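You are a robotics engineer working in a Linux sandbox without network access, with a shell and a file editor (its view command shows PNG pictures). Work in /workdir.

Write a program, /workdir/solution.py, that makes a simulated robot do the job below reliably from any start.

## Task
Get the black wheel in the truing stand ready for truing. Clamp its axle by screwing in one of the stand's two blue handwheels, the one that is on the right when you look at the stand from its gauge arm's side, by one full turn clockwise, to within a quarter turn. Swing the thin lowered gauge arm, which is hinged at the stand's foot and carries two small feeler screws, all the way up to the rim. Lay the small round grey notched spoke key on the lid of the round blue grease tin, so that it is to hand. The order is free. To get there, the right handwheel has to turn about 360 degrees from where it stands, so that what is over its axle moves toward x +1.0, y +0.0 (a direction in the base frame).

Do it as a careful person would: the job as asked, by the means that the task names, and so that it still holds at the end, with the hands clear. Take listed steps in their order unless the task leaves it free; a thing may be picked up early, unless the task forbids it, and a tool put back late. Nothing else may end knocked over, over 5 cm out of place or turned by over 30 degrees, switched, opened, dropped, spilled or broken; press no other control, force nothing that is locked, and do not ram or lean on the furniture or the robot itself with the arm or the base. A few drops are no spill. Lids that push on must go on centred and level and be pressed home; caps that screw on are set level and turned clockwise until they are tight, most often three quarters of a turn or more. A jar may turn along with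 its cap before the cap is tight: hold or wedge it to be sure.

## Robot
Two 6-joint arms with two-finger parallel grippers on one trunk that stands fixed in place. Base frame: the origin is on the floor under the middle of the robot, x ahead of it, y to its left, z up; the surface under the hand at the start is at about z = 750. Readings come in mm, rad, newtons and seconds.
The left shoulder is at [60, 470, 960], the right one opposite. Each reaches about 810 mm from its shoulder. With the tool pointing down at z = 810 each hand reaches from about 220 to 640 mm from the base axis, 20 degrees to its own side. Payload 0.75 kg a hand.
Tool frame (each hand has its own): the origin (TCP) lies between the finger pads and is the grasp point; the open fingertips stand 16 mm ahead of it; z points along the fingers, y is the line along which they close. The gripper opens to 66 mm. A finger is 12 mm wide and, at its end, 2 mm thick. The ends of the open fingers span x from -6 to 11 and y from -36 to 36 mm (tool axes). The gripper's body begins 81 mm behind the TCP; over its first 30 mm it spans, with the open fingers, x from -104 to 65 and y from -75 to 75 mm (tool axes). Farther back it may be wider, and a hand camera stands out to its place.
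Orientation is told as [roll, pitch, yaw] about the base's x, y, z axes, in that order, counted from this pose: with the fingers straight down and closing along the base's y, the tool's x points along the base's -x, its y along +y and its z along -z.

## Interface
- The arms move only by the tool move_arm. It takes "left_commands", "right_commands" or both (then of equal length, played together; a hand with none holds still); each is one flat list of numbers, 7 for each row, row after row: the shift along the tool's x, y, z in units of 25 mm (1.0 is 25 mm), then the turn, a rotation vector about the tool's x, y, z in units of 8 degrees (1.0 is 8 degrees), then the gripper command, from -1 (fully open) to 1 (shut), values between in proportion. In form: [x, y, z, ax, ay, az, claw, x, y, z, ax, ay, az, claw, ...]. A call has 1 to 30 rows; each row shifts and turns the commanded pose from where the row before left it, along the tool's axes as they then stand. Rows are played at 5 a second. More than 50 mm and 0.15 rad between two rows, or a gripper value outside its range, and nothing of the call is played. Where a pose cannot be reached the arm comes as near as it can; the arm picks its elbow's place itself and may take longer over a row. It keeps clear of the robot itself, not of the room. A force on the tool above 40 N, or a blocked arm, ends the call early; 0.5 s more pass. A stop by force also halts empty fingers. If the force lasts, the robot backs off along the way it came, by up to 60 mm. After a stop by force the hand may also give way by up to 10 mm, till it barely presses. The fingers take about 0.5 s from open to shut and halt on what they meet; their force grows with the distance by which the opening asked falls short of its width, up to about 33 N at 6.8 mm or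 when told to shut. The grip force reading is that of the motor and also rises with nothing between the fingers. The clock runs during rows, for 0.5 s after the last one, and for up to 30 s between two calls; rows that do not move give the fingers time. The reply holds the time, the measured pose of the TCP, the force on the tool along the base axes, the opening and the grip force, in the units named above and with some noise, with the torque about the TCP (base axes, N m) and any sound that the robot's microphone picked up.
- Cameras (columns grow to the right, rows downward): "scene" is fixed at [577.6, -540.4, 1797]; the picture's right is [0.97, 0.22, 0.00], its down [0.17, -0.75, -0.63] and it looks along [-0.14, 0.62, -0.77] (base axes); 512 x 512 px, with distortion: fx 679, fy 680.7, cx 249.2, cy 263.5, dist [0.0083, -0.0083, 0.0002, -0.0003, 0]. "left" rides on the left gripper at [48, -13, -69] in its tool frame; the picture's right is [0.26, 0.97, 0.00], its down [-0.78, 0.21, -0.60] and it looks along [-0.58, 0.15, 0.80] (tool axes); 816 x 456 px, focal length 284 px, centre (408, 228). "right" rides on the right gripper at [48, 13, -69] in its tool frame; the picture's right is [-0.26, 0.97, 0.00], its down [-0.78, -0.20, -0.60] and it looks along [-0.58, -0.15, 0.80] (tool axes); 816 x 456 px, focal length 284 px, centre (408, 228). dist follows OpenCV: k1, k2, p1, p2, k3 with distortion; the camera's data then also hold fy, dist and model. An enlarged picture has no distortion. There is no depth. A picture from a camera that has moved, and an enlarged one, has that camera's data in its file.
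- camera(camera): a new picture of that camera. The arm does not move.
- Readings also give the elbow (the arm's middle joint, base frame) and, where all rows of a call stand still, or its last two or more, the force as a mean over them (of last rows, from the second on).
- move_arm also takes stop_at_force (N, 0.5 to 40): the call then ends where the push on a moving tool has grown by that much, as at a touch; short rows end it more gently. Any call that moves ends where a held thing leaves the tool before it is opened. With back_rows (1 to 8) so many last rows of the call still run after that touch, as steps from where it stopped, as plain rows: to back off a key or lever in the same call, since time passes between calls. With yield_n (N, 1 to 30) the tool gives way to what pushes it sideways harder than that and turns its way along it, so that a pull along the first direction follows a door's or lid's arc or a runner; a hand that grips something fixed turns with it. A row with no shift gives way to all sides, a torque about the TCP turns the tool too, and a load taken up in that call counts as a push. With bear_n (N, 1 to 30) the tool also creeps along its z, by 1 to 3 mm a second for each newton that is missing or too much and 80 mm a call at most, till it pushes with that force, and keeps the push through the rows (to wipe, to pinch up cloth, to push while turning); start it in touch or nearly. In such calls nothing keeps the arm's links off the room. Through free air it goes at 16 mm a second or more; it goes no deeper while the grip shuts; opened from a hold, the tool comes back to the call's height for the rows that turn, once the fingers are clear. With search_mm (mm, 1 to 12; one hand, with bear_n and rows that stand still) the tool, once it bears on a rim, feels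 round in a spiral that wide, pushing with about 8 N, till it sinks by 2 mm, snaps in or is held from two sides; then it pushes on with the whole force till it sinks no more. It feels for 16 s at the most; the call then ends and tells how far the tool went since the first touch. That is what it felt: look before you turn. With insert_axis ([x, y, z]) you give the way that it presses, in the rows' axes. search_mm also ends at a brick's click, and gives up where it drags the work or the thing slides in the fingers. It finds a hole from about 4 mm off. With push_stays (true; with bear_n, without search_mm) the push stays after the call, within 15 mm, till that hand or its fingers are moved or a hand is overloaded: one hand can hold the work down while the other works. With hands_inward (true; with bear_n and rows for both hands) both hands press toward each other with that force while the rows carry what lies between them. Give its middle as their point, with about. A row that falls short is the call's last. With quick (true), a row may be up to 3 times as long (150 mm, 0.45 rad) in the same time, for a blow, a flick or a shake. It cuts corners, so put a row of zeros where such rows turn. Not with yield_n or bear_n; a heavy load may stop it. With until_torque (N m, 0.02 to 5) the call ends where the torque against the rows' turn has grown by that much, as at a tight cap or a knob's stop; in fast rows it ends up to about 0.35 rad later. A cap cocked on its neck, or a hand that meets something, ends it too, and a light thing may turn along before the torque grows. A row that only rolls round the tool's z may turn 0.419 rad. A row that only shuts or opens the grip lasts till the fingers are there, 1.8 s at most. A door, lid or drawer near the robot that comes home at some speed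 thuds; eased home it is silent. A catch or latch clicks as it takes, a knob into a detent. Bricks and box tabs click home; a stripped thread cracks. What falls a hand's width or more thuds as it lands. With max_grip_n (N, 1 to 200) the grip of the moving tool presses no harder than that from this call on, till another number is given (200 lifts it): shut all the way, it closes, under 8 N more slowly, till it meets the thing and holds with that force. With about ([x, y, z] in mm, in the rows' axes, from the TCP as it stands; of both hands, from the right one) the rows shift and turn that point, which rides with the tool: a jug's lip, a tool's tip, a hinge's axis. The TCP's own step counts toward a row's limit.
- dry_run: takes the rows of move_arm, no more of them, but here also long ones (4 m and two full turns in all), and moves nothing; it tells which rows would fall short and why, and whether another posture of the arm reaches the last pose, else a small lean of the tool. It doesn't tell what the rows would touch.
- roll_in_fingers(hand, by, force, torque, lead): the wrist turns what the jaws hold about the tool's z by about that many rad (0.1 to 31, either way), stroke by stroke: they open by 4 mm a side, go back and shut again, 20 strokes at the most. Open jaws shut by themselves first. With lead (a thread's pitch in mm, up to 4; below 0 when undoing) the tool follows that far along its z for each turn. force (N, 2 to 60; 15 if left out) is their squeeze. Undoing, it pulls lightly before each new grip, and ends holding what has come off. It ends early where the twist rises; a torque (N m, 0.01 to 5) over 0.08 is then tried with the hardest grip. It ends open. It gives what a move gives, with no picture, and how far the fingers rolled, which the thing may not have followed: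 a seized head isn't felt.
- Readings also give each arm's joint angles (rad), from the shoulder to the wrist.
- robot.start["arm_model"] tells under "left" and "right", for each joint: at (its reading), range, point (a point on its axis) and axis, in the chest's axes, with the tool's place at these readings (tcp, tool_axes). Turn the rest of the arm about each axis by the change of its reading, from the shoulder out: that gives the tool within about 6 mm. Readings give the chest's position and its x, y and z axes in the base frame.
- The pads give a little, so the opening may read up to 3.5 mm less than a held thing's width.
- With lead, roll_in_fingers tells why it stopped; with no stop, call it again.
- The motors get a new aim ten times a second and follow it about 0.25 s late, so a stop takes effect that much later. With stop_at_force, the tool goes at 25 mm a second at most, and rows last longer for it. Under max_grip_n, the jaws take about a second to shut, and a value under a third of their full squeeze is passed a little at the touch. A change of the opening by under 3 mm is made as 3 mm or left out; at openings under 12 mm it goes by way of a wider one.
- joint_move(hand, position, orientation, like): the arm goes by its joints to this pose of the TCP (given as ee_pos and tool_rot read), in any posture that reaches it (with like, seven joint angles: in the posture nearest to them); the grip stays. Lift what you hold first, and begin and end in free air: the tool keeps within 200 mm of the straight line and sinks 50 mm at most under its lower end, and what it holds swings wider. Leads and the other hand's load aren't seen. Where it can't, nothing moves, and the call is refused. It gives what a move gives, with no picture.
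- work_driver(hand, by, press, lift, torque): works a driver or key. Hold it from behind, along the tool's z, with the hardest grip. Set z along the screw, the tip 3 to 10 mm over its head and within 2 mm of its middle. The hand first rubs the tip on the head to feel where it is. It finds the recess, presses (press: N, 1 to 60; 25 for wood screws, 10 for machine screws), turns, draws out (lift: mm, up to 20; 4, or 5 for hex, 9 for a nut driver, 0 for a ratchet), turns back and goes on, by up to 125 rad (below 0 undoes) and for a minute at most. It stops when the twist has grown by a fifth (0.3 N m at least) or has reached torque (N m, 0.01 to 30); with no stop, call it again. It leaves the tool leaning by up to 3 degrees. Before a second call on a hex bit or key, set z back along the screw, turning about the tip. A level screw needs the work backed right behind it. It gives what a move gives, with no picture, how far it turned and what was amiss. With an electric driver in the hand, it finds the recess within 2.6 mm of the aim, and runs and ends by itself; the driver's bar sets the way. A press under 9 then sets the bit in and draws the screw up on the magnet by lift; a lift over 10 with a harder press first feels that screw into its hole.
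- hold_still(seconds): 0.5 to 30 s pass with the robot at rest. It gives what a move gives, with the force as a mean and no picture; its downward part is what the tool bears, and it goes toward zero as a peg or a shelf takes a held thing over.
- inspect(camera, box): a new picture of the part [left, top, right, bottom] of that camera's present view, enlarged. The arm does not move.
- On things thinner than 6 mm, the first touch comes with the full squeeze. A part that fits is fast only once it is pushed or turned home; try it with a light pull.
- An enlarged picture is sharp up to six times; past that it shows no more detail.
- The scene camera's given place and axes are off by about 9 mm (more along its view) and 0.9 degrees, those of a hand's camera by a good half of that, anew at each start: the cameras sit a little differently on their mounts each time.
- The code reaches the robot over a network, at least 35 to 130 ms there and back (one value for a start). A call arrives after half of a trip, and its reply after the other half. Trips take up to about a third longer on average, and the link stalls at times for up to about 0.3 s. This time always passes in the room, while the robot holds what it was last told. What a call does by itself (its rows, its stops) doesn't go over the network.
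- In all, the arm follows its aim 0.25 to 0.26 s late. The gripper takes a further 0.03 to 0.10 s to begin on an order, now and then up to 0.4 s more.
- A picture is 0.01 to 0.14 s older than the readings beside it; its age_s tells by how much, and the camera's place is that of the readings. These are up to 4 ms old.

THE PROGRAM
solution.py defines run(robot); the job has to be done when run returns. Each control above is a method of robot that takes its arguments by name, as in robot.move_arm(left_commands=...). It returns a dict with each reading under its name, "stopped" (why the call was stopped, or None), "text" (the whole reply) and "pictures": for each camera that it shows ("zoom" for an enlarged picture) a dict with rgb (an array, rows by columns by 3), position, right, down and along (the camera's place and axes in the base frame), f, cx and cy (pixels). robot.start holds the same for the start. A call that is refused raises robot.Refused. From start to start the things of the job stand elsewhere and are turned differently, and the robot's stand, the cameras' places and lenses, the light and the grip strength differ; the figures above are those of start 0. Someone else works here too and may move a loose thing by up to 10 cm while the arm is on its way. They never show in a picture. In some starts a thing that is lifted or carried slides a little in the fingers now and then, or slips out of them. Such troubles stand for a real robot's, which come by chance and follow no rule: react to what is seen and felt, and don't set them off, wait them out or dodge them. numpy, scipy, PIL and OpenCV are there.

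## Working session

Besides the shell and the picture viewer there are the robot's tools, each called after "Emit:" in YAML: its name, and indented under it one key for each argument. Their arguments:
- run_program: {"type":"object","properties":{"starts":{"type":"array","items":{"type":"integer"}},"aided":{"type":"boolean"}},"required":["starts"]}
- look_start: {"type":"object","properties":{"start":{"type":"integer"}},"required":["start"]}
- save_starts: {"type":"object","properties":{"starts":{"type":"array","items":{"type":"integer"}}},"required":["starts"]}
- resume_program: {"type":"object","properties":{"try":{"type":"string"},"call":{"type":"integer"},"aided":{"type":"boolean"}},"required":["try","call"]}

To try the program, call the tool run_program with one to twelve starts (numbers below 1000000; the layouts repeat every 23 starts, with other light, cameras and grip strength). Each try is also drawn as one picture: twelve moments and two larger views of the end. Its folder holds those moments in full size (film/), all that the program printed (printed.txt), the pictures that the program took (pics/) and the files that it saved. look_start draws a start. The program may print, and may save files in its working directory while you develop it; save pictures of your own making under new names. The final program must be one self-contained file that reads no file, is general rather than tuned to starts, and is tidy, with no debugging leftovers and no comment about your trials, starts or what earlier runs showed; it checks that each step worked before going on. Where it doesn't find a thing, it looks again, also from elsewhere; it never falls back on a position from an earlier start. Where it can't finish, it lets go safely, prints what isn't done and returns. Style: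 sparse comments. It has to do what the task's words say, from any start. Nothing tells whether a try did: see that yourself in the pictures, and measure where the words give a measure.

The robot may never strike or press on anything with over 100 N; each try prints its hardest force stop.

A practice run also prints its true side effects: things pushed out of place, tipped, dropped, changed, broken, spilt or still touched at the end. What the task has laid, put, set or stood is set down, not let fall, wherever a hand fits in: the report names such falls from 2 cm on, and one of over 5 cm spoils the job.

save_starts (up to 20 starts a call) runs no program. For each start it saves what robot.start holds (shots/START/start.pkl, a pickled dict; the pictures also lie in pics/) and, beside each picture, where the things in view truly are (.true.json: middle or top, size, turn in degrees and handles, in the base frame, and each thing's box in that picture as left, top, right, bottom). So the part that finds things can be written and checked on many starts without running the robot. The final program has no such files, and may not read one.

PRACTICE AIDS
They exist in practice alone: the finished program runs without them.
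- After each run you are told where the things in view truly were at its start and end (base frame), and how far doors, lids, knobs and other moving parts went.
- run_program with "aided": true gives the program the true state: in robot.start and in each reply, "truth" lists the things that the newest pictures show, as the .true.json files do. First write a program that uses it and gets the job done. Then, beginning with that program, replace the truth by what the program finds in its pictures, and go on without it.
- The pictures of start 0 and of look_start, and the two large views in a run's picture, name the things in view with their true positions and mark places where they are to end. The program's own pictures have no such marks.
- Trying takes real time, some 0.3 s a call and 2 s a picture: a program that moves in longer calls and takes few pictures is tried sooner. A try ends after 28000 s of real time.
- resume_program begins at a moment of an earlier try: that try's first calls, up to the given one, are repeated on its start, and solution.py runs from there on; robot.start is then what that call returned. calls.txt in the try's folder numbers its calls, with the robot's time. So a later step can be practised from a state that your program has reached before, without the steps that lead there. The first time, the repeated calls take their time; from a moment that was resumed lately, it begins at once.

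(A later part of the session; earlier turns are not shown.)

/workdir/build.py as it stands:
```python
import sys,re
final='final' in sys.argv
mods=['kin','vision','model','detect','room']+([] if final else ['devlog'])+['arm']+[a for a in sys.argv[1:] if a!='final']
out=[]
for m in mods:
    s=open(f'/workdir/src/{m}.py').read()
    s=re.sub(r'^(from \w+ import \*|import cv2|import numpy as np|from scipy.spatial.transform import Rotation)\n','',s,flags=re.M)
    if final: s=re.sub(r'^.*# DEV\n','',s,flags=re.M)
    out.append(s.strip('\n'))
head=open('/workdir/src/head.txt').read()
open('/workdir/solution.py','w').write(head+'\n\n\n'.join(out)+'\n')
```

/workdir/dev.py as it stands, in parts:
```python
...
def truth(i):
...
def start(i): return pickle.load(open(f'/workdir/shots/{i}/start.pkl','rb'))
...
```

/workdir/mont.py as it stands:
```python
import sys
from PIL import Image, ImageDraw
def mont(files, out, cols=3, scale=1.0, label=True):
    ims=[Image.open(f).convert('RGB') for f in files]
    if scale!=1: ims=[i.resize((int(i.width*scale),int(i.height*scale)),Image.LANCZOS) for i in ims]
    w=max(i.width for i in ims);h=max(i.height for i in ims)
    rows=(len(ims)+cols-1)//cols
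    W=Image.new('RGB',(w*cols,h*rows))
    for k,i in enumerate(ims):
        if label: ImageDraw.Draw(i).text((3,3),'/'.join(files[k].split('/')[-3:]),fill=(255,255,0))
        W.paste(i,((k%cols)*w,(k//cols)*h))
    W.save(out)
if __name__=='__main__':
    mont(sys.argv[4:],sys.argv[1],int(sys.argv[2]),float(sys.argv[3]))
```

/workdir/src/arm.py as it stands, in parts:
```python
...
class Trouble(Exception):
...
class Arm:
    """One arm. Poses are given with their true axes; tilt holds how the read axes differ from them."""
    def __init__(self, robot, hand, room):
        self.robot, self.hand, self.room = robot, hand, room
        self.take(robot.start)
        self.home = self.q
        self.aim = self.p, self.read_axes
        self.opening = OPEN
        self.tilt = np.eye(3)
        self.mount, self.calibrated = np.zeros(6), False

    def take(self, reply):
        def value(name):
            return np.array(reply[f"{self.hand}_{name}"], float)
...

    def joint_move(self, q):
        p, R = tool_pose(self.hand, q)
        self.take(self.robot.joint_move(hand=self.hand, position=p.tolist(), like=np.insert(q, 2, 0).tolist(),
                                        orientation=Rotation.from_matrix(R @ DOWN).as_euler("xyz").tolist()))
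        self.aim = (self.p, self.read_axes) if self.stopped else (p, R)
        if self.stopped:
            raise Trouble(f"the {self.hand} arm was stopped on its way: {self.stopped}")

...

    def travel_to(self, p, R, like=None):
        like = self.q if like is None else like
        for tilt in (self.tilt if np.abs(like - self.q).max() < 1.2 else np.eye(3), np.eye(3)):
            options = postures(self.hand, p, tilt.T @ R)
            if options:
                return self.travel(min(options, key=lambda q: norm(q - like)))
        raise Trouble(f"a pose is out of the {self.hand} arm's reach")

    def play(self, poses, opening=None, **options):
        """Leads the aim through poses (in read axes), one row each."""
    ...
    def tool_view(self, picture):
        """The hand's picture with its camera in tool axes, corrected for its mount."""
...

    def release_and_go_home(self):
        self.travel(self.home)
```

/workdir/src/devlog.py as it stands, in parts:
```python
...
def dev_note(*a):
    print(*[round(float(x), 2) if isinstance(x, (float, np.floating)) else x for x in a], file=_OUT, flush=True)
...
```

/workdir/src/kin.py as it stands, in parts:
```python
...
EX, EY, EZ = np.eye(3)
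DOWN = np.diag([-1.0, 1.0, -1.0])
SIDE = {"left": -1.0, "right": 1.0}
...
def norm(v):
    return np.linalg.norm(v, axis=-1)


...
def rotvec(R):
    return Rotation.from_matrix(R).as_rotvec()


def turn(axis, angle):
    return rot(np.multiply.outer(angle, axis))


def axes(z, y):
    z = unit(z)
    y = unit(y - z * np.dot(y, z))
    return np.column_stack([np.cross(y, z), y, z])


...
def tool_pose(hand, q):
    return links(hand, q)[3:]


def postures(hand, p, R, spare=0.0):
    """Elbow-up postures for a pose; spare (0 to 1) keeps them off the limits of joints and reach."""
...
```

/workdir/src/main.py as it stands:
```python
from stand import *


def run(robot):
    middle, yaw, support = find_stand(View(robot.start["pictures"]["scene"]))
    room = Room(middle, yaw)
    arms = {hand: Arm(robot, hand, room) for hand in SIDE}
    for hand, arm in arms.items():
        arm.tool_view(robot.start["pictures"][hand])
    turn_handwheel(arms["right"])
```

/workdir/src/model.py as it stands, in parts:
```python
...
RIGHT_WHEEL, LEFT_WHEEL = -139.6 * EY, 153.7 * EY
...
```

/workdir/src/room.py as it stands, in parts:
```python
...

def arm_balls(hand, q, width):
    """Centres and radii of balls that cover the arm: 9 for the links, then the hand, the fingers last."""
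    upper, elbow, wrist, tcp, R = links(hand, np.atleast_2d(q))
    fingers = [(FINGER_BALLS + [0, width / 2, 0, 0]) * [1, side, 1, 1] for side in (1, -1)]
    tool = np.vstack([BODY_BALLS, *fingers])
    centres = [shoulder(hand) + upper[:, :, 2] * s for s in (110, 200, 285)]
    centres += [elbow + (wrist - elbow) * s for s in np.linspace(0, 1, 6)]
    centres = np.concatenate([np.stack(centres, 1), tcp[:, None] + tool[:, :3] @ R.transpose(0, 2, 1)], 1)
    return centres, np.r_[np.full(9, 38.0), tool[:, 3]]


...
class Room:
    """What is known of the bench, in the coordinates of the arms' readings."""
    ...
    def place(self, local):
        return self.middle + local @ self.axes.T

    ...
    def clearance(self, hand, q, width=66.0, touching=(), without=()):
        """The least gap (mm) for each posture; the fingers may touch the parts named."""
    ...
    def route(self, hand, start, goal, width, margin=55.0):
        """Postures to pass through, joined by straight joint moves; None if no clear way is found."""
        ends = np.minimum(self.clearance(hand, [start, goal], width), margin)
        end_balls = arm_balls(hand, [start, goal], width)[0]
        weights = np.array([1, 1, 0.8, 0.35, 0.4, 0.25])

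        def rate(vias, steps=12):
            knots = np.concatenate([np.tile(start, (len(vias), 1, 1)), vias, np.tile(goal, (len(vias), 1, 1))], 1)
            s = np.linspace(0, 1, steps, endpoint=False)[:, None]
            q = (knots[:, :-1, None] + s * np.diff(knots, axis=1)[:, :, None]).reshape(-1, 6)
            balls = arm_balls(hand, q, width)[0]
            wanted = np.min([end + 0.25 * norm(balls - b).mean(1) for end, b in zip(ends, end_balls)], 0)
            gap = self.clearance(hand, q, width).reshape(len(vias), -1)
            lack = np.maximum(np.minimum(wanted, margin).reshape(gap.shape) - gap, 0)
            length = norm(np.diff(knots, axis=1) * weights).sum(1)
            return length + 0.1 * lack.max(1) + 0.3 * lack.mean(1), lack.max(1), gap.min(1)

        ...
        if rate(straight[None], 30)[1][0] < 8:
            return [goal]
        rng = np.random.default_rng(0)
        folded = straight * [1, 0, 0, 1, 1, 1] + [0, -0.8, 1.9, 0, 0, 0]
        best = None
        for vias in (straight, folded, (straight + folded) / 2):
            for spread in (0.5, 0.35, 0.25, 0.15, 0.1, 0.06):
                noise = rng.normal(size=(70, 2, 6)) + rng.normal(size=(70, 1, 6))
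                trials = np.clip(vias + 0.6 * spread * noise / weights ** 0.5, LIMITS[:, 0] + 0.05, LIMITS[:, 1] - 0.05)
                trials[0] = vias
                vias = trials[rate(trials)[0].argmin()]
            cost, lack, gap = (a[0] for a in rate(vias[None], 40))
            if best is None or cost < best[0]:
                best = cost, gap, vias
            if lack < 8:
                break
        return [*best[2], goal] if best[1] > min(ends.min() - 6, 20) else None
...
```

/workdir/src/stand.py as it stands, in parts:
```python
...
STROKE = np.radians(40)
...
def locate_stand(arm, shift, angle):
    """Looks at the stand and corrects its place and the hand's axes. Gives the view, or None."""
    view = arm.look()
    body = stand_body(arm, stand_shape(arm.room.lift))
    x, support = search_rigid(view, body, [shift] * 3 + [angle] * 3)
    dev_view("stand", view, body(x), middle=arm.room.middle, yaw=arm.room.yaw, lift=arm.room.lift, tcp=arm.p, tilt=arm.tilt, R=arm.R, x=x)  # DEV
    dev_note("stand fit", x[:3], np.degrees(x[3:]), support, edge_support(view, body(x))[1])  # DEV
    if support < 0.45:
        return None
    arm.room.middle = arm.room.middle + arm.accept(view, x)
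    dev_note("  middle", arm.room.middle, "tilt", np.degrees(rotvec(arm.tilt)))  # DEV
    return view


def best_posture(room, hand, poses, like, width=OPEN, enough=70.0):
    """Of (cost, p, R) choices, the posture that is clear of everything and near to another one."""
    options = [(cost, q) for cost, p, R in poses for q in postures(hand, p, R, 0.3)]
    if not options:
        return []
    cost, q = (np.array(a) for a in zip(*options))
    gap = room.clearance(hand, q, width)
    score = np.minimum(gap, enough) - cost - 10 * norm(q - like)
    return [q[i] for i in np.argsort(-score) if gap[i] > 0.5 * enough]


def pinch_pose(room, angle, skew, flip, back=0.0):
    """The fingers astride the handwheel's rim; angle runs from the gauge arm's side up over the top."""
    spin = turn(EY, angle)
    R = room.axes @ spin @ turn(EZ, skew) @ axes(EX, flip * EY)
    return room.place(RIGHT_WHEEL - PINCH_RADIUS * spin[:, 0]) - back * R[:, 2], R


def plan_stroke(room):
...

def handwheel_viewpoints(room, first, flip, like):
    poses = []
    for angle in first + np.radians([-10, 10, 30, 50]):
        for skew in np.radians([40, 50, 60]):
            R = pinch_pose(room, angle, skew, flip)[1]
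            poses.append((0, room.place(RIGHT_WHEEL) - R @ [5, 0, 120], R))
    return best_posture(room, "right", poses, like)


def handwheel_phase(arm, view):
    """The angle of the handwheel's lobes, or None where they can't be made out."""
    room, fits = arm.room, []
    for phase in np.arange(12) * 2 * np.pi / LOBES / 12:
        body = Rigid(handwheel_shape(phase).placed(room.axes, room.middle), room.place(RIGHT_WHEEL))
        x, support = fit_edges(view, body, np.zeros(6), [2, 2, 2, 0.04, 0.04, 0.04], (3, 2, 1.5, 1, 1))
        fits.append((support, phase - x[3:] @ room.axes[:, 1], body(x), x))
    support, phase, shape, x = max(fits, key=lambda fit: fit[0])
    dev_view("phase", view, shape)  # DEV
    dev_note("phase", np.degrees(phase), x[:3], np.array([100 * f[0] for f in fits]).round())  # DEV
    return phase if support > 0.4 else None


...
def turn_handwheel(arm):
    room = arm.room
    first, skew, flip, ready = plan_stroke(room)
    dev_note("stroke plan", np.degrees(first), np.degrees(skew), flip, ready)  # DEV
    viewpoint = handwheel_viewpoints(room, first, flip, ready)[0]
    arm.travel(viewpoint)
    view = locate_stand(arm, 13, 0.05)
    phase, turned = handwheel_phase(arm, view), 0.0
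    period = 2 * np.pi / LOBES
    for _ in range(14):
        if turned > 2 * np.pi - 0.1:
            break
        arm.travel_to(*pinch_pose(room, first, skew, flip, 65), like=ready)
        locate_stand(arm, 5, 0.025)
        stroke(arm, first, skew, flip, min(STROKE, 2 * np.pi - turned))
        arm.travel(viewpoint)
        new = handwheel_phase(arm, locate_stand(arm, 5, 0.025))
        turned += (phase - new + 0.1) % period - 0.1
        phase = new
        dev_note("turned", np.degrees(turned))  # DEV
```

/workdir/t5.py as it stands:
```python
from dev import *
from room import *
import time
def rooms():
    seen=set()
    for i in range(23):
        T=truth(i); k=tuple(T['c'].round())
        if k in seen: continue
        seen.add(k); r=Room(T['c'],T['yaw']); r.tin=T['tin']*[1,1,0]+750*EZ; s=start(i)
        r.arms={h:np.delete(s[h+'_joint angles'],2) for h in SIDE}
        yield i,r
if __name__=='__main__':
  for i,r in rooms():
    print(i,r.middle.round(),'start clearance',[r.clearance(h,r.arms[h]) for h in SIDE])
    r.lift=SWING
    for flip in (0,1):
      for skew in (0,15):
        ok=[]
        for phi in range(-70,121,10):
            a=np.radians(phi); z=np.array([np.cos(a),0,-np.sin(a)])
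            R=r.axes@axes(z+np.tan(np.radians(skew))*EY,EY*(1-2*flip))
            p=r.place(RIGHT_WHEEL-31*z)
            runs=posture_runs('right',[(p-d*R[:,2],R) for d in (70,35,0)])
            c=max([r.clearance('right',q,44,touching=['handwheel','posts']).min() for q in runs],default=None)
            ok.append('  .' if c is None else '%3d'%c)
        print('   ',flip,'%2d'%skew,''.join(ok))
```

```bash
cd /workdir && python3 - <<'E'
import re
s=open('src/arm.py').read()
old=s[s.index("    def joint_move(self, q):"):s.index("    def travel_to(self")]
new='''    def joint_move(self, q, halvings=3):
        p, R = tool_pose(self.hand, q)
        try:
            self.take(self.robot.joint_move(hand=self.hand, position=p.tolist(), like=np.insert(q, 2, 0).tolist(),
                                            orientation=Rotation.from_matrix(R @ DOWN).as_euler("xyz").tolist()))
        except self.robot.Refused:
            dev_note("refused", self.q, q)  # DEV
            if not halvings:
                raise
            self.joint_move((self.q + q) / 2, halvings - 1)
            return self.joint_move(q, halvings - 1)
        self.aim = (self.p, self.read_axes) if self.stopped else (p, R)

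    def follow(self, knots, step):
        """Goes through postures by rows, and by its joints where the wrist is nearly straight."""
        path = []
        for a, b in zip([self.q] + knots, knots):
            p, R = tool_pose(self.hand, np.linspace(a, b, 11))
            turns = norm(rotvec(R[1:] @ R[:-1].transpose(0, 2, 1)))
            rows = 10 * max(norm(np.diff(p, axis=0)).max() / step, turns.max() / 0.09, np.abs(b - a).max() / 1.5)
            path += list(np.linspace(a, b, int(rows) + 2)[1:])
        bend = np.abs([q[4] for q in [self.q] + path])
        for straight, part in groupby(zip(np.minimum(bend[1:], bend[:-1]) < 0.25, path), key=lambda item: item[0]):
            part = [q for _, q in part]
            if straight:
                for q in part[::-1][::5][::-1]:
                    self.joint_move(q)
                    if self.stopped:
                        break
            else:
                self.play([tool_pose(self.hand, q) for q in part])
            if self.stopped:
                raise Trouble(f"the {self.hand} arm was stopped on its way: {self.stopped}")

    def travel(self, goal, step=28.0):
        route = self.room.route(self.hand, self.q, goal, self.width)
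        if route is None:
            raise Trouble(f"no clear way for the {self.hand} arm")
        if np.abs(goal - self.q).max() > 1.2:
            self.tilt = np.eye(3)
        dev_note("route", len(route), self.room.clearance(self.hand, [self.q] + route, self.width))  # DEV
        self.follow(route, step)
        dev_note("  arrived", (self.q - goal) * 100)  # DEV

'''
s=s.replace(old,new)
s=s[:s.index("\n    def release_and_go_home")]
open('src/arm.py','w').write(s)
h=open('src/head.txt').read()
h=h.replace("import cv2","from itertools import groupby\n\nimport cv2")
open('src/head.txt','w').write(h)
s=open('src/stand.py').read()
old=s[s.index("def handwheel_viewpoints"):s.index("def handwheel_phase")]
new='''def handwheel_viewpoints(room, first, flip, like):
    """Postures near the given one from which the hand's camera sees the handwheel's outer face."""
    poses = []
    for angle in first + np.radians([0, 20, 40]):
        for skew in np.radians([10, 20, 30, 40]):
            R = pinch_pose(room, angle, skew, flip)[1]
            away = -pinch_pose(room, angle, np.radians(48), flip)[1][:, 2]
            poses.append((-15 * skew, room.place(RIGHT_WHEEL) + 185 * away - R @ [0, 0, -69], R))
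    return best_posture(room, "right", poses, like)


'''
s=s.replace(old,new).replace("10 * norm(q - like)","30 * norm(q - like)")
open('src/stand.py','w').write(s)
E
cat > t6.py <<'E'
from t5 import *
import builtins; from itertools import groupby; builtins.groupby=groupby
from stand import *
for i,r in rooms():
    t=time.time()
    first,skew,flip,q=plan_stroke(r); vp=handwheel_viewpoints(r,first,flip,q)
    t1=time.time()
    qe=min(postures('right',*pinch_pose(r,first+STROKE,skew,flip,50)),key=lambda a:norm(a-q))
    rt=r.route('right',r.arms['right'],vp[0],66); r2=r.route('right',vp[0],q,66); r3=r.route('right',qe,vp[0],66)
    print(i,np.degrees([first,skew]),flip,q,len(vp),vp[0],r.clearance('right',[q,qe,vp[0]]),rt and len(rt),r2 and len(r2),r3 and len(r3),r.clearance('right',np.linspace(q,vp[0],20)).min().round(),r.clearance('right',np.linspace(qe,vp[0],20)).min().round())
E
python3 t6.py
```

```text
0 [-15.   0.] 1 [ 0.84  0.56  1.62  0.91 -1.19 -0.69] 18 [ 0.47  0.39  1.9   0.35 -1.02 -0.27] [44.77 36.49 72.63] 1 3 3 18.0 5.0
1 [-20.   0.] 1 [ 0.98  0.64  1.55  0.94 -1.36 -0.72] 20 [ 0.64  0.41  1.95  0.47 -1.22 -0.36] [44.77 36.49 72.63] 1 3 3 17.0 2.0
3 [-10.   0.] 1 [ 0.68  0.31  1.94  0.79 -1.07 -0.55] 20 [ 0.22  0.24  2.05  0.07 -0.9  -0.04] [44.77 36.49 72.63] 1 3 3 18.0 9.0
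5 [50.  0.] 1 [ 0.25 -0.6   1.89 -0.57  1.43  1.01] 17 [-0.86 -0.52  1.85  0.25  1.48 -0.08] [44.77 36.49 72.63] 1 3 3 14.0 24.0
6 [-10.   0.] 1 [ 0.77  0.4   1.79  0.9  -1.08 -0.66] 18 [ 0.36  0.28  1.99  0.24 -0.89 -0.17] [44.77 36.49 72.63] 1 3 3 18.0 9.0
7 [-30.   0.] 1 [ 0.87  0.87  1.3   0.76 -1.4  -0.66] 17 [ 0.55  0.64  1.7   0.34 -1.33 -0.32] [44.77 36.49 72.63] 1 3 3 18.0 4.0
9 [-15.   0.] 1 [ 0.85  0.37  1.94  0.88 -1.28 -0.57] 19 [ 0.41  0.22  2.17  0.26 -1.11 -0.18] [44.77 36.49 72.63] 1 3 3 16.0 6.0
10 [-25.   0.] 1 [ 0.67  0.7   1.55  0.65 -1.28 -0.49] 18 [ 0.31  0.58  1.72  0.13 -1.18 -0.14] [44.77 36.49 72.63] 1 3 3 19.0 5.0
15 [50.  0.] 1 [ 0.03 -0.5   1.83 -0.48  1.3   0.85] 16 [-0.84 -0.36  1.73  0.24  1.43 -0.07] [44.77 36.49 72.63] 3 3 3 15.0 24.0
18 [50.  0.] 1 [ 0.37 -0.45  1.8  -0.61  1.46  1.13] 14 [-0.48 -0.78  2.14  0.01  1.05  0.26] [44.77 36.49 72.63] 1 3 3 19.0 29.0
```

```bash
cd /workdir && python3 build.py stand main
```

```text
(no output)
```

Emit:
run_program:
  starts: [0]
  aided: true

```text
start 0: the program crashed; ended at 11 s after 4 calls; force stops 0; side effects: none; picture: runs/010_start0/film.png
truly, at the start (base frame, mm): right handwheel middle [656.0, -133.0, 1092.0], turned to -360.0 degrees (shut 2160.0, open -3240.0); gauge arm middle [512.0, 26.0, 856.0], turned to 30.2 degrees (shut 0.0, open 32.0); round spoke key middle [401.0, 35.0, 753.0], turned -174.0 degrees; blue grease tin middle [382.0, 310.0, 786.0], turned 16.0 degrees
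truly, at the end (base frame, mm): right handwheel middle [656.0, -133.0, 1092.0], turned to -360.0 degrees (shut 2160.0, open -3240.0); gauge arm middle [512.0, 26.0, 856.0], turned to 30.2 degrees (shut 0.0, open 32.0); round spoke key middle [401.0, 35.0, 753.0], turned -174.0 degrees; blue grease tin middle [382.0, 310.0, 786.0], turned 16.0 degrees; right axle cup middle [656.0, -73.0, 1095.0], slid to -2.0 (shut 12.0, open -18.0); wheel hub middle [656.0, 7.0, 1098.0], turned to 0.4 degrees (shut 0.0, open 4.0); black bicycle wheel axle middle [656.0, 7.0, 1098.0], turned to 0.8 degrees (shut 0.0, open 360.0); hub flanges middle [656.0, 7.0, 1098.0], turned to -0.3 degrees (shut 0.0, open 4.0); black bicycle wheel middle [656.0, 7.0, 1098.0], turned 89.0 degrees; spoke nipple middle [480.0, 9.0, 1018.0], turned to -40.0 degrees (shut 720.0, open -900.0); spoke nipple middle [463.0, 6.0, 1103.0], turned to -75.0 degrees (shut 720.0, open -900.0); spoke nipple middle [466.0, 11.0, 1060.0], turned to -220.0 degrees (shut 720.0, open -900.0); spoke nipple middle [502.0, 14.0, 981.0], turned to -15.0 degrees (shut 720.0, open -900.0); spoke nipple middle [469.0, 7.0, 1146.0], turned to -20.0 degrees (shut 720.0, open -900.0); spoke nipple middle [484.0, 2.0, 1186.0], turned to -270.0 degrees (shut 720.0, open -900.0); spoke nipple middle [508.0, 4.0, 1222.0], turned to -60.0 degrees (shut 720.0, open -900.0)
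truly, parts that move: right handwheel turns from 2160 (shut) to -3240 (open) degrees: -360 at the start, -360 to -360 on the way, -360 at the end; gauge arm turns from 0 (shut) to 32 (open) degrees: 30.2 at the start, 30.2 to 30.2 on the way, 30.2 at the end; right axle cup slides from 12 (shut) to -18 (open) mm: -2 at the start, -2 to -2 on the way, -2 at the end; wheel hub turns from 0 (shut) to 4 (open) degrees: 0.4 at the start, 0.4 to 0.4 on the way, 0.4 at the end; hub flanges turns from 0 (shut) to 4 (open) degrees: -0.3 at the start, -0.3 to -0.3 on the way, -0.3 at the end; black bicycle wheel axle turns from 0 (shut) to 360 (open) degrees: 0.8 at the start, 0.8 to 0.8 on the way, 0.8 at the end; spoke nipple turns from 720 (shut) to -900 (open) degrees: -75 at the start, -75 to -75 on the way, -75 at the end; spoke nipple turns from 720 (shut) to -900 (open) degrees: -20 at the start, -20 to -20 on the way, -20 at the end
Traceback (most recent call last):
  File "solution.py", line 948, in run
    turn_handwheel(arms["right"])
    ~~~~~~~~~~~~~~^^^^^^^^^^^^^^^
  File "solution.py", line 927, in turn_handwheel
    phase, turned = handwheel_phase(arm, view), 0.0
                    ~~~~~~~~~~~~~~~^^^^^^^^^^^
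  File "solution.py", line 895, in handwheel_phase
    x, support = fit_edges(view, body, np.zeros(6), [2, 2, 2, 0.04, 0.04, 0.04], (3, 2, 1.5, 1, 1))
                 ~~~~~~~~~^^^^^^^^^^^^^^^^^^^^^^^^^^^^^^^^^^^^^^^^^^^^^^^^^^^^^^^^^^^^^^^^^^^^^^^^^
  File "solution.py", line 265, in fit_edges
    points, uv, n, weight = image_outline(view, shape_at(x))
                            ~~~~~~~~~~~~~^^^^^^^^^^^^^^^^^^^
  File "solution.py", line 228, in image_outline
    points, tangent, normal, weight = shape.outline(view.p)
                                                    ^^^^^^
AttributeError: 'NoneType' object has no attribute 'p'
```

```bash
cd /workdir && cat runs/010_start0/dev.txt
```

```text
    l 0.0 [ 300.6  470.3 1157.7] lag 0 F [ 0.  -0.2  0.1] w 65.9  
    r 0.0 [ 300.3 -469.7 1158.3] lag 0 F [ 0.1 -1.   0.6] w 65.9  
mount [-10.5   1.8   2.9] 0.89
mount [ 2.4 -7.6 -3.7] 0.95
stroke plan -15.0 0.0 1 [ 0.9  0.6  1.6  0.9 -1.2 -0.7]
route 1 [190.8  72.7]
    r 7.5 [ 576.8 -311.5 1086. ] lag [-1.3 -2.4  5.5] F [1.7 0.4 6.4] w 65.9  
    r 9.0 [ 609.8 -272.1 1073.4] lag [31.7 37.  -7.1] F [ 2.6 -0.5  7.1] w 65.9  
    r 11.0 [ 597.3 -248.4 1068.8] lag [ 1.8 -0.9 -2.4] F [ 2.6 -0.4  6.8] w 65.9  
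  arrived [-0.6  0.3 -0.5 -0.4  1.1  0.4]
view 1 stand
stand fit [  8.  -20.4  -1.7] [-2.2  0.2 -1.1] 0.39 0.28
```

View /workdir/runs/010_start0/v01_stand.jpg

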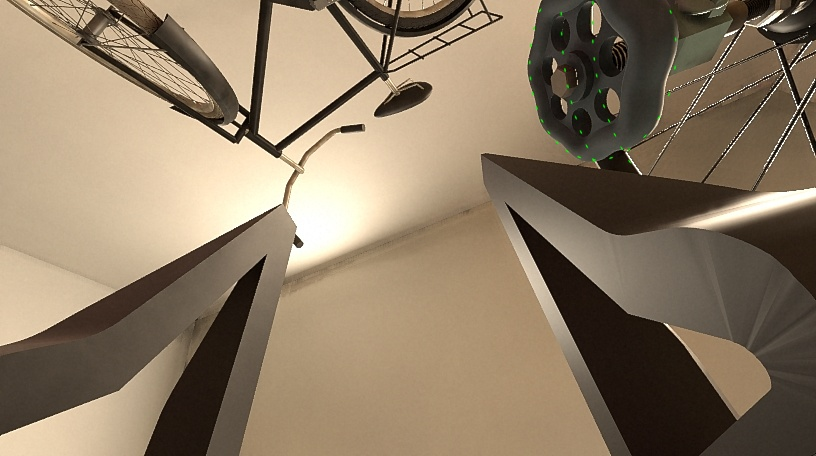

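```bash
cd /workdir && python3 - <<'E'
s=open('src/arm.py').read()
s=s.replace('''        self.mount, self.calibrated = np.zeros(6), False
''','''        self.mount, self.calibrated = np.zeros(6), False
        lens = self.tool_view(robot.start["pictures"][hand])
        self.lens = lens.p, lens.R
''')
s+='''
    def viewpoints(self, target, eyes, like=None, enough=70.0):
        """Clear postures that aim the camera at a target from one of the (cost, place) eyes, the best first."""
        like = self.q if like is None else like
        options = []
        for cost, eye in eyes:
            for R in axes(target - eye, np.cross(target - eye, [0.1, 1, 0.2])) @ turn(EZ, np.arange(24) * np.pi / 12):
                R = R @ self.lens[1].T
                options += [(cost, q) for q in postures(self.hand, eye - R @ self.lens[0], R, 0.5) if abs(q[4]) > 0.35]
        if not options:
            return []
        cost, q = (np.array(a) for a in zip(*options))
        gap = self.room.clearance(self.hand, q)
        score = np.minimum(gap, enough) - cost - 30 * norm((q - like) * JOINT_WEIGHTS)
        return [q[i] for i in np.argsort(-score) if gap[i] > 0.6 * enough]
'''
open('src/arm.py','w').write(s)
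s=open('src/room.py').read()
s=s.replace("        weights = np.array([1, 1, 0.8, 0.35, 0.4, 0.25])\n","").replace("* weights)","* JOINT_WEIGHTS)").replace("/ weights ** 0.5","/ JOINT_WEIGHTS ** 0.5")
s=s.replace("\n\n\ndef arm_balls","\nJOINT_WEIGHTS = np.array([1, 1, 0.8, 0.35, 0.4, 0.25])\n\n\ndef arm_balls")
open('src/room.py','w').write(s)
s=open('src/stand.py').read()
s=s[:s.index("def best_posture")]+s[s.index("def pinch_pose"):]
old=s[s.index("def handwheel_viewpoints"):s.index("def handwheel_phase")]
new='''def handwheel_viewpoints(arm, like):
    """Postures near the given one from which the hand's camera sees the handwheel's outer face."""
    hub = arm.room.place(RIGHT_WHEEL)
    eyes = [(-0.6 * skew, hub - 200 * pinch_pose(arm.room, np.radians(angle), np.radians(skew), 1)[1][:, 2])
            for angle in range(-80, 121, 20) for skew in (42, 52, 62)]
    return arm.viewpoints(hub, eyes, like)


'''
s=s.replace(old,new).replace("handwheel_viewpoints(room, first, flip, ready)","handwheel_viewpoints(arm, ready)")
s=s.replace("support < 0.45","support < 0.3")
open('src/stand.py','w').write(s)
s=open('src/main.py').read()
s=s.replace('''    for hand, arm in arms.items():
        arm.tool_view(robot.start["pictures"][hand])
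''','')
open('src/main.py','w').write(s)
E
cat > t5.py <<'E'
from dev import *
import builtins,time; from itertools import groupby; builtins.groupby=groupby
builtins.dev_note=lambda *a:None; builtins.dev_reply=lambda *a:None; builtins.dev_view=lambda *a,**k:None
from arm import *
class Fake:
    def __init__(s,st): s.start=st
def rooms(every=False):
    seen=set()
    for i in range(23):
        T=truth(i); k=tuple(T['c'].round())
        if k in seen and not every: continue
        seen.add(k); r=Room(T['c'],T['yaw']); r.tin=T['tin']*[1,1,0]+750*EZ; s=start(i); s.setdefault('stopped',None)
        arms={h:Arm(Fake(s),h,r) for h in SIDE}
        yield i,r,arms
E
cat > t6.py <<'E'
from t5 import *
from stand import *
for i,r,A in rooms():
    t=time.time()
    first,skew,flip,q=plan_stroke(r); vp=handwheel_viewpoints(A['right'],q)
    t1=time.time()
    qe=min(postures('right',*pinch_pose(r,first+STROKE,skew,flip,50)),key=lambda a:norm(a-q))
    rt=r.route('right',r.arms['right'],vp[0],66); r2=r.route('right',vp[0],q,66); r3=r.route('right',qe,vp[0],66)
    print(i,np.degrees([first,skew]),flip,q,len(vp),vp[0],r.clearance('right',[q,qe,vp[0]]),rt and len(rt),r2 and len(r2),r3 and len(r3),r.clearance('right',np.linspace(q,vp[0],20)).min().round(),r.clearance('right',np.linspace(qe,vp[0],20)).min().round(),round(t1-t,1))
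E
python3 t6.py;  python3 build.py stand main
```

```text
0 [-15.   0.] 1 [ 0.84  0.56  1.62  0.91 -1.19 -0.69] 627 [ 0.36  0.52  1.83 -0.13 -1.18 -1.67] [44.77 36.49 86.52] 1 3 3 10.0 2.0 0.2
1 [-20.   0.] 1 [ 0.98  0.64  1.55  0.94 -1.36 -0.72] 686 [ 0.52  0.6   1.83  0.02 -1.41 -2.  ] [44.77 36.49 78.32] 1 3 3 9.0 0.0 0.2
3 [-10.   0.] 1 [ 0.68  0.31  1.94  0.79 -1.07 -0.55] 659 [ 0.13  0.3   1.98 -0.41 -0.91 -1.38] [44.77 36.49 82.64] 1 3 3 8.0 9.0 0.2
5 [50.  0.] 1 [ 0.25 -0.6   1.89 -0.57  1.43  1.01] 566 [ 0.04 -1.04  2.38 -0.6   1.02 -0.61] [44.77 36.49 69.63] 1 3 3 39.0 30.0 0.2
6 [-10.   0.] 1 [ 0.77  0.4   1.79  0.9  -1.08 -0.66] 633 [ 0.22  0.37  2.   -0.24 -1.13 -1.73] [44.77 36.49 99.97] 1 3 3 15.0 9.0 0.2
7 [-30.   0.] 1 [ 0.87  0.87  1.3   0.76 -1.4  -0.66] 567 [ 0.43  0.72  1.57 -0.14 -1.23 -1.59] [44.77 36.49 78.47] 1 3 3 9.0 -5.0 0.2
9 [-15.   0.] 1 [ 0.85  0.37  1.94  0.88 -1.28 -0.57] 746 [ 0.27  0.41  2.07 -0.21 -1.32 -1.64] [44.77 36.49 86.9 ] 1 3 3 7.0 0.0 0.2
10 [-25.   0.] 1 [ 0.67  0.7   1.55  0.65 -1.28 -0.49] 532 [ 0.21  0.62  1.68 -0.29 -1.16 -1.54] [44.77 36.49 92.04] 1 3 3 18.0 7.0 0.2
15 [50.  0.] 1 [ 0.03 -0.5   1.83 -0.48  1.3   0.85] 685 [-0.52 -0.64  1.99  0.04  1.18 -1.23] [44.77 36.49 69.12] 3 3 3 39.0 33.0 0.2
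18 [50.  0.] 1 [ 0.37 -0.45  1.8  -0.61  1.46  1.13] 731 [-0.13 -0.94  2.41 -0.31  0.72 -0.89] [44.77 36.49 69.43] 1 3 3 26.0 17.0 0.3
```

Emit:
run_program:
  starts: [0]
  aided: true

```text
start 0: the program ran to its end; ended at 515 s after 214 calls; force stops 0; side effects: none; picture: runs/011_start0/film.png
truly, at the start (base frame, mm): right handwheel middle [656.0, -133.0, 1092.0], turned to -360.0 degrees (shut 2160.0, open -3240.0); gauge arm middle [512.0, 26.0, 856.0], turned to 30.2 degrees (shut 0.0, open 32.0); round spoke key middle [401.0, 35.0, 753.0], turned -174.0 degrees; blue grease tin middle [382.0, 310.0, 786.0], turned 16.0 degrees
truly, at the end (base frame, mm): right handwheel middle [656.0, -132.0, 1092.0], turned to -104.4 degrees (shut 2160.0, open -3240.0); gauge arm middle [511.0, 26.0, 852.0], turned to 32.0 degrees (shut 0.0, open 32.0); round spoke key middle [401.0, 35.0, 753.0], turned -174.0 degrees; blue grease tin middle [382.0, 310.0, 786.0], turned 16.0 degrees; right axle cup middle [656.0, -72.0, 1095.0], slid to -0.6 (shut 12.0, open -18.0); wheel hub middle [656.0, 6.0, 1098.0], turned to 0.4 degrees (shut 0.0, open 4.0); black bicycle wheel axle middle [656.0, 6.0, 1098.0], turned to 0.3 degrees (shut 0.0, open 360.0); hub flanges middle [656.0, 6.0, 1098.0], turned to -0.3 degrees (shut 0.0, open 4.0); black bicycle wheel middle [656.0, 6.0, 1098.0], turned 80.0 degrees; spoke nipple middle [480.0, 8.0, 1017.0], turned to -40.0 degrees (shut 720.0, open -900.0); spoke nipple middle [533.0, 11.0, 949.0], turned to -190.0 degrees (shut 720.0, open -900.0); spoke nipple middle [503.0, 13.0, 980.0], turned to -15.0 degrees (shut 720.0, open -900.0); spoke nipple middle [467.0, 10.0, 1059.0], turned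 to -220.0 degrees (shut 720.0, open -900.0); spoke nipple middle [463.0, 5.0, 1101.0], turned to -75.0 degrees (shut 720.0, open -900.0); spoke nipple middle [468.0, 6.0, 1145.0], turned to -20.0 degrees (shut 720.0, open -900.0); spoke nipple middle [483.0, 1.0, 1185.0], turned to -270.0 degrees (shut 720.0, open -900.0)
truly, parts that move: right handwheel turns from 2160 (shut) to -3240 (open) degrees: -360 at the start, -360 to -104.4 on the way, -104.4 at the end; gauge arm turns from 0 (shut) to 32 (open) degrees: 30.2 at the start, 30.2 to 32 on the way, 32 at the end; right axle cup slides from 12 (shut) to -18 (open) mm: -2 at the start, -2 to -0.6 on the way, -0.6 at the end; wheel hub turns from 0 (shut) to 4 (open) degrees: -0.2 at the start, -0.2 to -0.2 on the way, -0.2 at the end; spare bronze wheel axle turns from 0 (shut) to 360 (open) degrees: 0.1 at the start, 0.1 to 0.1 on the way, 0.1 at the end; hub flanges turns from 0 (shut) to 4 (open) degrees: -0.2 at the start, -0.2 to -0.2 on the way, -0.2 at the end; wheel hub turns from 0 (shut) to 4 (open) degrees: 0.4 at the start, 0.4 to 0.4 on the way, 0.4 at the end; black bicycle wheel axle turns from 0 (shut) to 360 (open) degrees: 0.8 at the start, 0 to 0.8 on the way, 0.3 at the end
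```

```bash
cd /workdir && head -120 runs/011_start0/dev.txt; grep turned runs/011_start0/dev.txt; python3 mont.py pics/m.png 2 0.8 runs/011_start0/v0[1-6]*.jpg
```

```text
    l 0.0 [ 300.6  470.3 1157.7] lag 0 F [ 0.  -0.2  0.1] w 65.9  
mount [-10.5   1.8   2.9] 0.89
    r 0.0 [ 300.3 -469.7 1158.3] lag 0 F [ 0.1 -1.   0.6] w 65.9  
mount [ 2.4 -7.6 -3.7] 0.95
stroke plan -15.0 0.0 1 [ 0.9  0.6  1.6  0.9 -1.2 -0.7]
route 1 [190.8  86.5]
    r 6.8 [ 599.3 -366.5 1077.8] lag [-0.9 -3.2  4.1] F [-1.1 -0.7  4.5] w 65.9  
    r 7.8 [ 617.4 -345.9 1068.3] lag [17.2 17.4 -5.4] F [1.7 1.7 7.3] w 65.9  
    r 9.1 [ 640.1 -298.1 1061.9] lag [22.6 46.3 -8.5] F [ 2.2 -1.3  7.3] w 65.9  
    r 11.5 [ 606.6 -229.1 1055.7] lag [ 2.4 -2.  -2.8] F [3.4 1.4 5.4] w 65.9  
  arrived [-0.4  0.5 -0.5  0.2  1.2  0.5]
view 1 stand
stand fit [  9.6 -17.3  -0.5] [-1.8  0.3 -1.5] 0.64 0.39
  middle [ 658.7   -0.6 1097.9] tilt [ 1.8 -0.3  1.5]
view 2 phase
phase 13.85 [ 0.  -0.6  0.9] [36. 48. 64. 70. 68. 54. 45. 36. 32. 26. 27. 31.]
route 3 [71.9 57.7 94.8 42.5]
    r 19.6 [ 561.1 -223.4  956.8] lag [  1.3  -2.  -24. ] F [12.2 10.7 -7.5] w 65.9  
    r 23.0 [ 560.7 -142.2 1054.6] lag [ 1.3 -3.3 -9.9] F [-10.3 -11.    4.1] w 65.9  
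  arrived [-0.5  0.4  1.2  1.1  1.2  0.2]
view 3 stand
stand fit [ 0.  -1.6 -2. ] [-0.9  0.2  0.4] 0.79 0.3
  middle [ 658.7   -2.3 1095.9] tilt [ 2.7 -0.6  1.1]
    r 25.3 [ 560.5 -140.9 1055.4] lag [ 1.1 -2.  -9.1] F [ -8.6 -11.5   3.6] w 49.9  
    r 26.5 [ 595.5 -139.2 1072.8] lag [-1.5 -0.2 -9.2] F [-13.7 -11.3   1.6] w 49.9  
    r 27.3 [ 598.9 -141.3 1073.6] lag [-0.6 -0.4 -8.6] F [-9.7 -8.   2.5] w 49.9  
    r 28.3 [ 621.8 -141.2 1078.7] lag [-1.  -0.4 -9.2] F [-14.8 -11.6   1.1] w 49.9  
    r 29.7 [ 622.  -140.1 1078.2] lag [-0.8  0.7 -9.7] F [-14.3  -9.6   1.9] w 12.6  
    r 31.9 [ 621.6 -137.7 1095.7] lag [ -2.7   4.4 -18.5] F [-23.9 -17.6  -9.6] w 13.0  
    r 34.1 [ 621.7 -137.9 1096.1] lag [ -2.6   4.2 -18.1] F [-0.9 -1.1  0.1] w 49.8  
    r 35.3 [ 587.2 -140.3 1107.6] lag [  7.7   4.2 -28.5] F [17.8 15.3  2.7] w 49.8  
    r 37.1 [ 586.8 -140.4 1107.3] lag [  7.3   4.1 -28.8] F [ 0.3 -0.5  0.2] w 65.8  
route 3 [ 25.   48.  144.1  69.3]
    r 44.2 [ 559.5 -401.9 1184.7] lag [ 2.   0.4 -3.9] F [2.4 1.7 5.1] w 65.8  
    r 48.0 [ 604.3 -225.5 1056.3] lag [ 0.1  1.6 -2.2] F [1.8 3.  4.5] w 65.8  
  arrived [ 0.3  1.1 -0.6  0.5 -0.7 -0. ]
view 4 stand
stand fit [0.3 1.2 0.8] [-1.9  0.  -1.5] 0.66 0.39
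  middle [ 659.    -1.  1096.7] tilt [ 1.9 -0.   1.5]
view 5 phase
phase 41.73 [-0.4 -0.4  1. ] [46. 38. 32. 31. 27. 31. 36. 40. 64. 73. 74. 63.]
turned 23.55
route 3 [69.1 58.  94.1 42.6]
    r 56.1 [ 561.9 -224.5  956.3] lag [  2.3  -2.6 -23.5] F [12.1 11.  -7.5] w 65.8  
    r 59.5 [ 561.  -143.3 1054.4] lag [ 1.3 -4.  -9. ] F [ -9.7 -11.4   3.4] w 65.8  
  arrived [-0.8  0.2  1.6  0.4  1.4  1. ]
view 6 stand
stand fit [-1.9 -0.9 -2.2] [-0.5  0.2  0.3] 0.77 0.29
  middle [ 657.1   -1.9 1094.5] tilt [ 2.4 -0.2  1.2]
    r 61.7 [ 560.9 -142.7 1055.1] lag [ 1.2 -3.4 -8.3] F [-9.2 -9.7  3. ] w 49.8  
    r 62.9 [ 594.5 -138.6 1071.1] lag [-0.7 -1.4 -8.6] F [-13.2 -11.5   1.9] w 49.8  
    r 63.7 [ 596.9 -140.1 1070.8] lag [-0.2 -0.8 -9.3] F [-14.2 -12.7   2.9] w 49.8  
    r 64.7 [ 620.8 -140.6 1077.1] lag [  0.1  -0.5 -10.1] F [-14.8 -11.4   2.1] w 49.8  
    r 66.1 [ 621.1 -140.3 1077.4] lag [ 0.4 -0.2 -9.8] F [-15.3 -11.8   1.5] w 12.6  
    r 68.2 [ 619.6 -137.7 1091.9] lag [ -2.9   3.6 -21. ] F [-21.1 -17.2  -9.3] w 13.0  
    r 70.5 [ 619.6 -137.8 1092.2] lag [ -2.9   3.5 -20.7] F [ 0.5 -0.3  0.4] w 49.8  
    r 71.7 [ 584.6 -140.4 1106.7] lag [  7.    3.2 -28.1] F [18.4 15.7  3.3] w 49.8  
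    r 73.5 [ 584.3 -140.6 1106.9] lag [  6.7   3.  -27.9] F [ 0.3 -1.3 -0.3] w 65.8  
route 3 [ 25.9  49.3 143.1  69.3]
    r 80.4 [ 564.8 -391.7 1186.4] lag [ 0.4 -0.1 -3.3] F [0.7 2.1 4.6] w 65.8  
    r 84.0 [ 603.8 -226.1 1057.6] lag [-0.4  1.  -0.9] F [1.4 1.2 3.5] w 65.8  
  arrived [ 0.1  0.4 -0.3  0.2  0.   0.2]
view 7 stand
stand fit [ 1.3 -0.1  2.5] [-2.2 -0.1 -1.5] 0.68 0.39
  middle [ 658.4   -2.  1097. ] tilt [2.2 0.1 1.5]
view 8 phase
phase 21.73 [0.3 0.1 0.4] [27. 33. 39. 50. 72. 71. 71. 63. 44. 34. 30. 28.]
turned 43.55
route 3 [68.8 57.6 94.8 42.7]
    r 92.4 [ 561.3 -224.9  957.3] lag [  2.2  -2.1 -23.4] F [12.2 11.  -8.3] w 65.8  
    r 95.9 [ 559.1 -143.6 1054.8] lag [ 0.  -3.3 -8.8] F [ -9.9 -12.7   3.4] w 65.8  
  arrived [-0.5  0.1  1.9  0.1  0.8  1.2]
view 9 stand
stand fit [-0.6 -0.2 -2.8] [-0.4  0.4  0.2] 0.77 0.29
  middle [ 657.8   -2.2 1094.2] tilt [ 2.6 -0.3  1.4]
    r 98.1 [ 559.  -142.8 1055.4] lag [-0.1 -2.5 -8.2] F [-8.3 -9.4  2.6] w 49.8  
    r 99.3 [ 595.3 -138.8 1070.2] lag [-1.9 -0.3 -9.2] F [-14. -12.   2.] w 49.8  
    r 100.1 [ 598.4 -141.3 1071. ] lag [-0.6 -0.7 -9.4] F [-12.5  -9.9   1.9] w 49.8  
    r 101.1 [ 620.3 -141.6 1076.6] lag [ -1.5  -1.  -10.4] F [-14.5 -11.3   2.6] w 49.8  
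    r 102.5 [ 620.9 -140.  1076.4] lag [ -0.9   0.6 -10.6] F [-15.1 -13.3   1.3] w 13.0  
    r 104.8 [ 621.  -136.8 1092.7] lag [ -2.4   5.  -20.7] F [-24.2 -18.8  -9.5] w 12.8  
    r 107.0 [ 620.8 -137.5 1092.2] lag [ -2.6   4.3 -21.2] F [ 0.6 -1.4  0.3] w 49.8  
    r 108.2 [ 584.9 -139.6 1106.1] lag [  6.4   4.6 -29.3] F [18.2 15.1  3.1] w 49.8  
    r 110.0 [ 584.6 -139.8 1106.1] lag [  6.1   4.4 -29.3] F [ 1.2 -0.7  1.1] w 65.8  
route 3 [ 25.6  48.2 142.8  69.1]
    r 117.0 [ 566.4 -392.8 1186.4] lag [ 1.5 -1.1 -2.8] F [1.5 1.4 5.6] w 65.8  
    r 120.7 [ 606.9 -227.1 1058.2] lag [ 2.7  0.  -0.3] F [1.4 1.2 3.6] w 65.8  
  arrived [-0.2  0.9 -1.5 -0.2  0.2  0.9]
view 10 stand
stand fit [2.7 1.3 2.5] [-1.8 -0.  -1.4] 0.67 0.39
  middle [ 660.5   -1.  1096.6] tilt [1.8 0.  1.4]
view 11 phase
phase 3.82 [-0.6 -0.3  1.1] [73. 74. 72. 47. 40. 33. 30. 26. 27. 33. 39. 61.]
turned 61.46
route 3 [70.  57.4 95.  42.8]
    r 129.1 [ 563.3 -222.4  957.8] lag [  1.7  -1.  -23.6] F [12.4 10.4 -7.9] w 65.8  
    r 132.7 [ 561.8 -142.6 1054.8] lag [ 0.7 -3.4 -8.5] F [-10.5 -11.2   3.8] w 65.8  
  arrived [-0.5  0.4  1.3  0.7  0.8  0.9]
view 12 stand
stand fit [-1.  -1.4 -1.2] [-0.7  0.1  0.3] 0.82 0.29
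  middle [ 659.4   -2.4 1095.5] tilt [ 2.5 -0.1  1.1]
    r 135.0 [ 561.5 -141.4 1055.3] lag [ 0.4 -2.2 -8. ] F [ -9.  -11.1   2.8] w 49.8  
    r 136.2 [ 596.  -140.3 1071.6] lag [-2.4 -1.4 -8.9] F [-13.9 -10.9   2.8] w 49.8  
    r 137.0 [ 599.9 -140.3 1072.5] lag [-1.2 -0.6 -8.9] F [-14.4 -12.1   1.6] w 49.8  
    r 138.1 [ 623.1 -140.  1078.4] lag [-1.   0.8 -9.4] F [-15.1 -13.3   2. ] w 49.8  
    r 139.5 [ 623.6 -139.7 1078. ] lag [-0.5  1.1 -9.8] F [-9.2 -6.9  2.2] w 12.6  
    r 141.7 [ 623.  -137.5 1093.6] lag [ -2.6   4.5 -19.9] F [-21.2 -16.   -9.1] w 13.0  
    r 143.9 [ 623.2 -137.8 1094.6] lag [ -2.4   4.2 -18.9] F [ 0.3 -1.  -0.7] w 49.8  
    r 145.1 [ 587.6 -139.6 1107.5] lag [  7.    4.8 -27.7] F [17.8 15.5  3.3] w 49.8  
    r 146.9 [ 587.3 -139.8 1107.1] lag [  6.7   4.6 -28.1] F [0.1 0.1 0.7] w 65.8  
route 3 [ 24.7  48.6 143.8  69.3]
    r 153.9 [ 566.4 -392.6 1186.3] lag [ 1.3 -0.  -3. ] F [1.8 1.9 4.6] w 65.8  
    r 157.5 [ 605.6 -226.1 1058. ] lag [ 1.4  1.  -0.5] F [0.3 2.5 4.4] w 65.8  
  arrived [ 0.1  1.1 -1.2  0.2 -0.4  0.5]
view 13 stand
stand fit [-0.5  1.3  1.5] [-2.  -0.1 -1.6] 0.66 0.4
  middle [ 658.9   -1.1 1097. ] tilt [2.  0.1 1.6]
view 14 phase
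phase 31.75 [ 0.2 -0.3  0.8] [32. 28. 27. 33. 39. 46. 69. 73. 72. 65. 42. 37.]
turned 84.96
turned 23.55
turned 43.55
turned 61.46
turned 84.96
turned 103.71
turned 123.77
turned 139.42
turned 152.17
turned 171.39
turned 188.09
turned 206.92
turned 223.15
turned 239.13
turned 255.96
```

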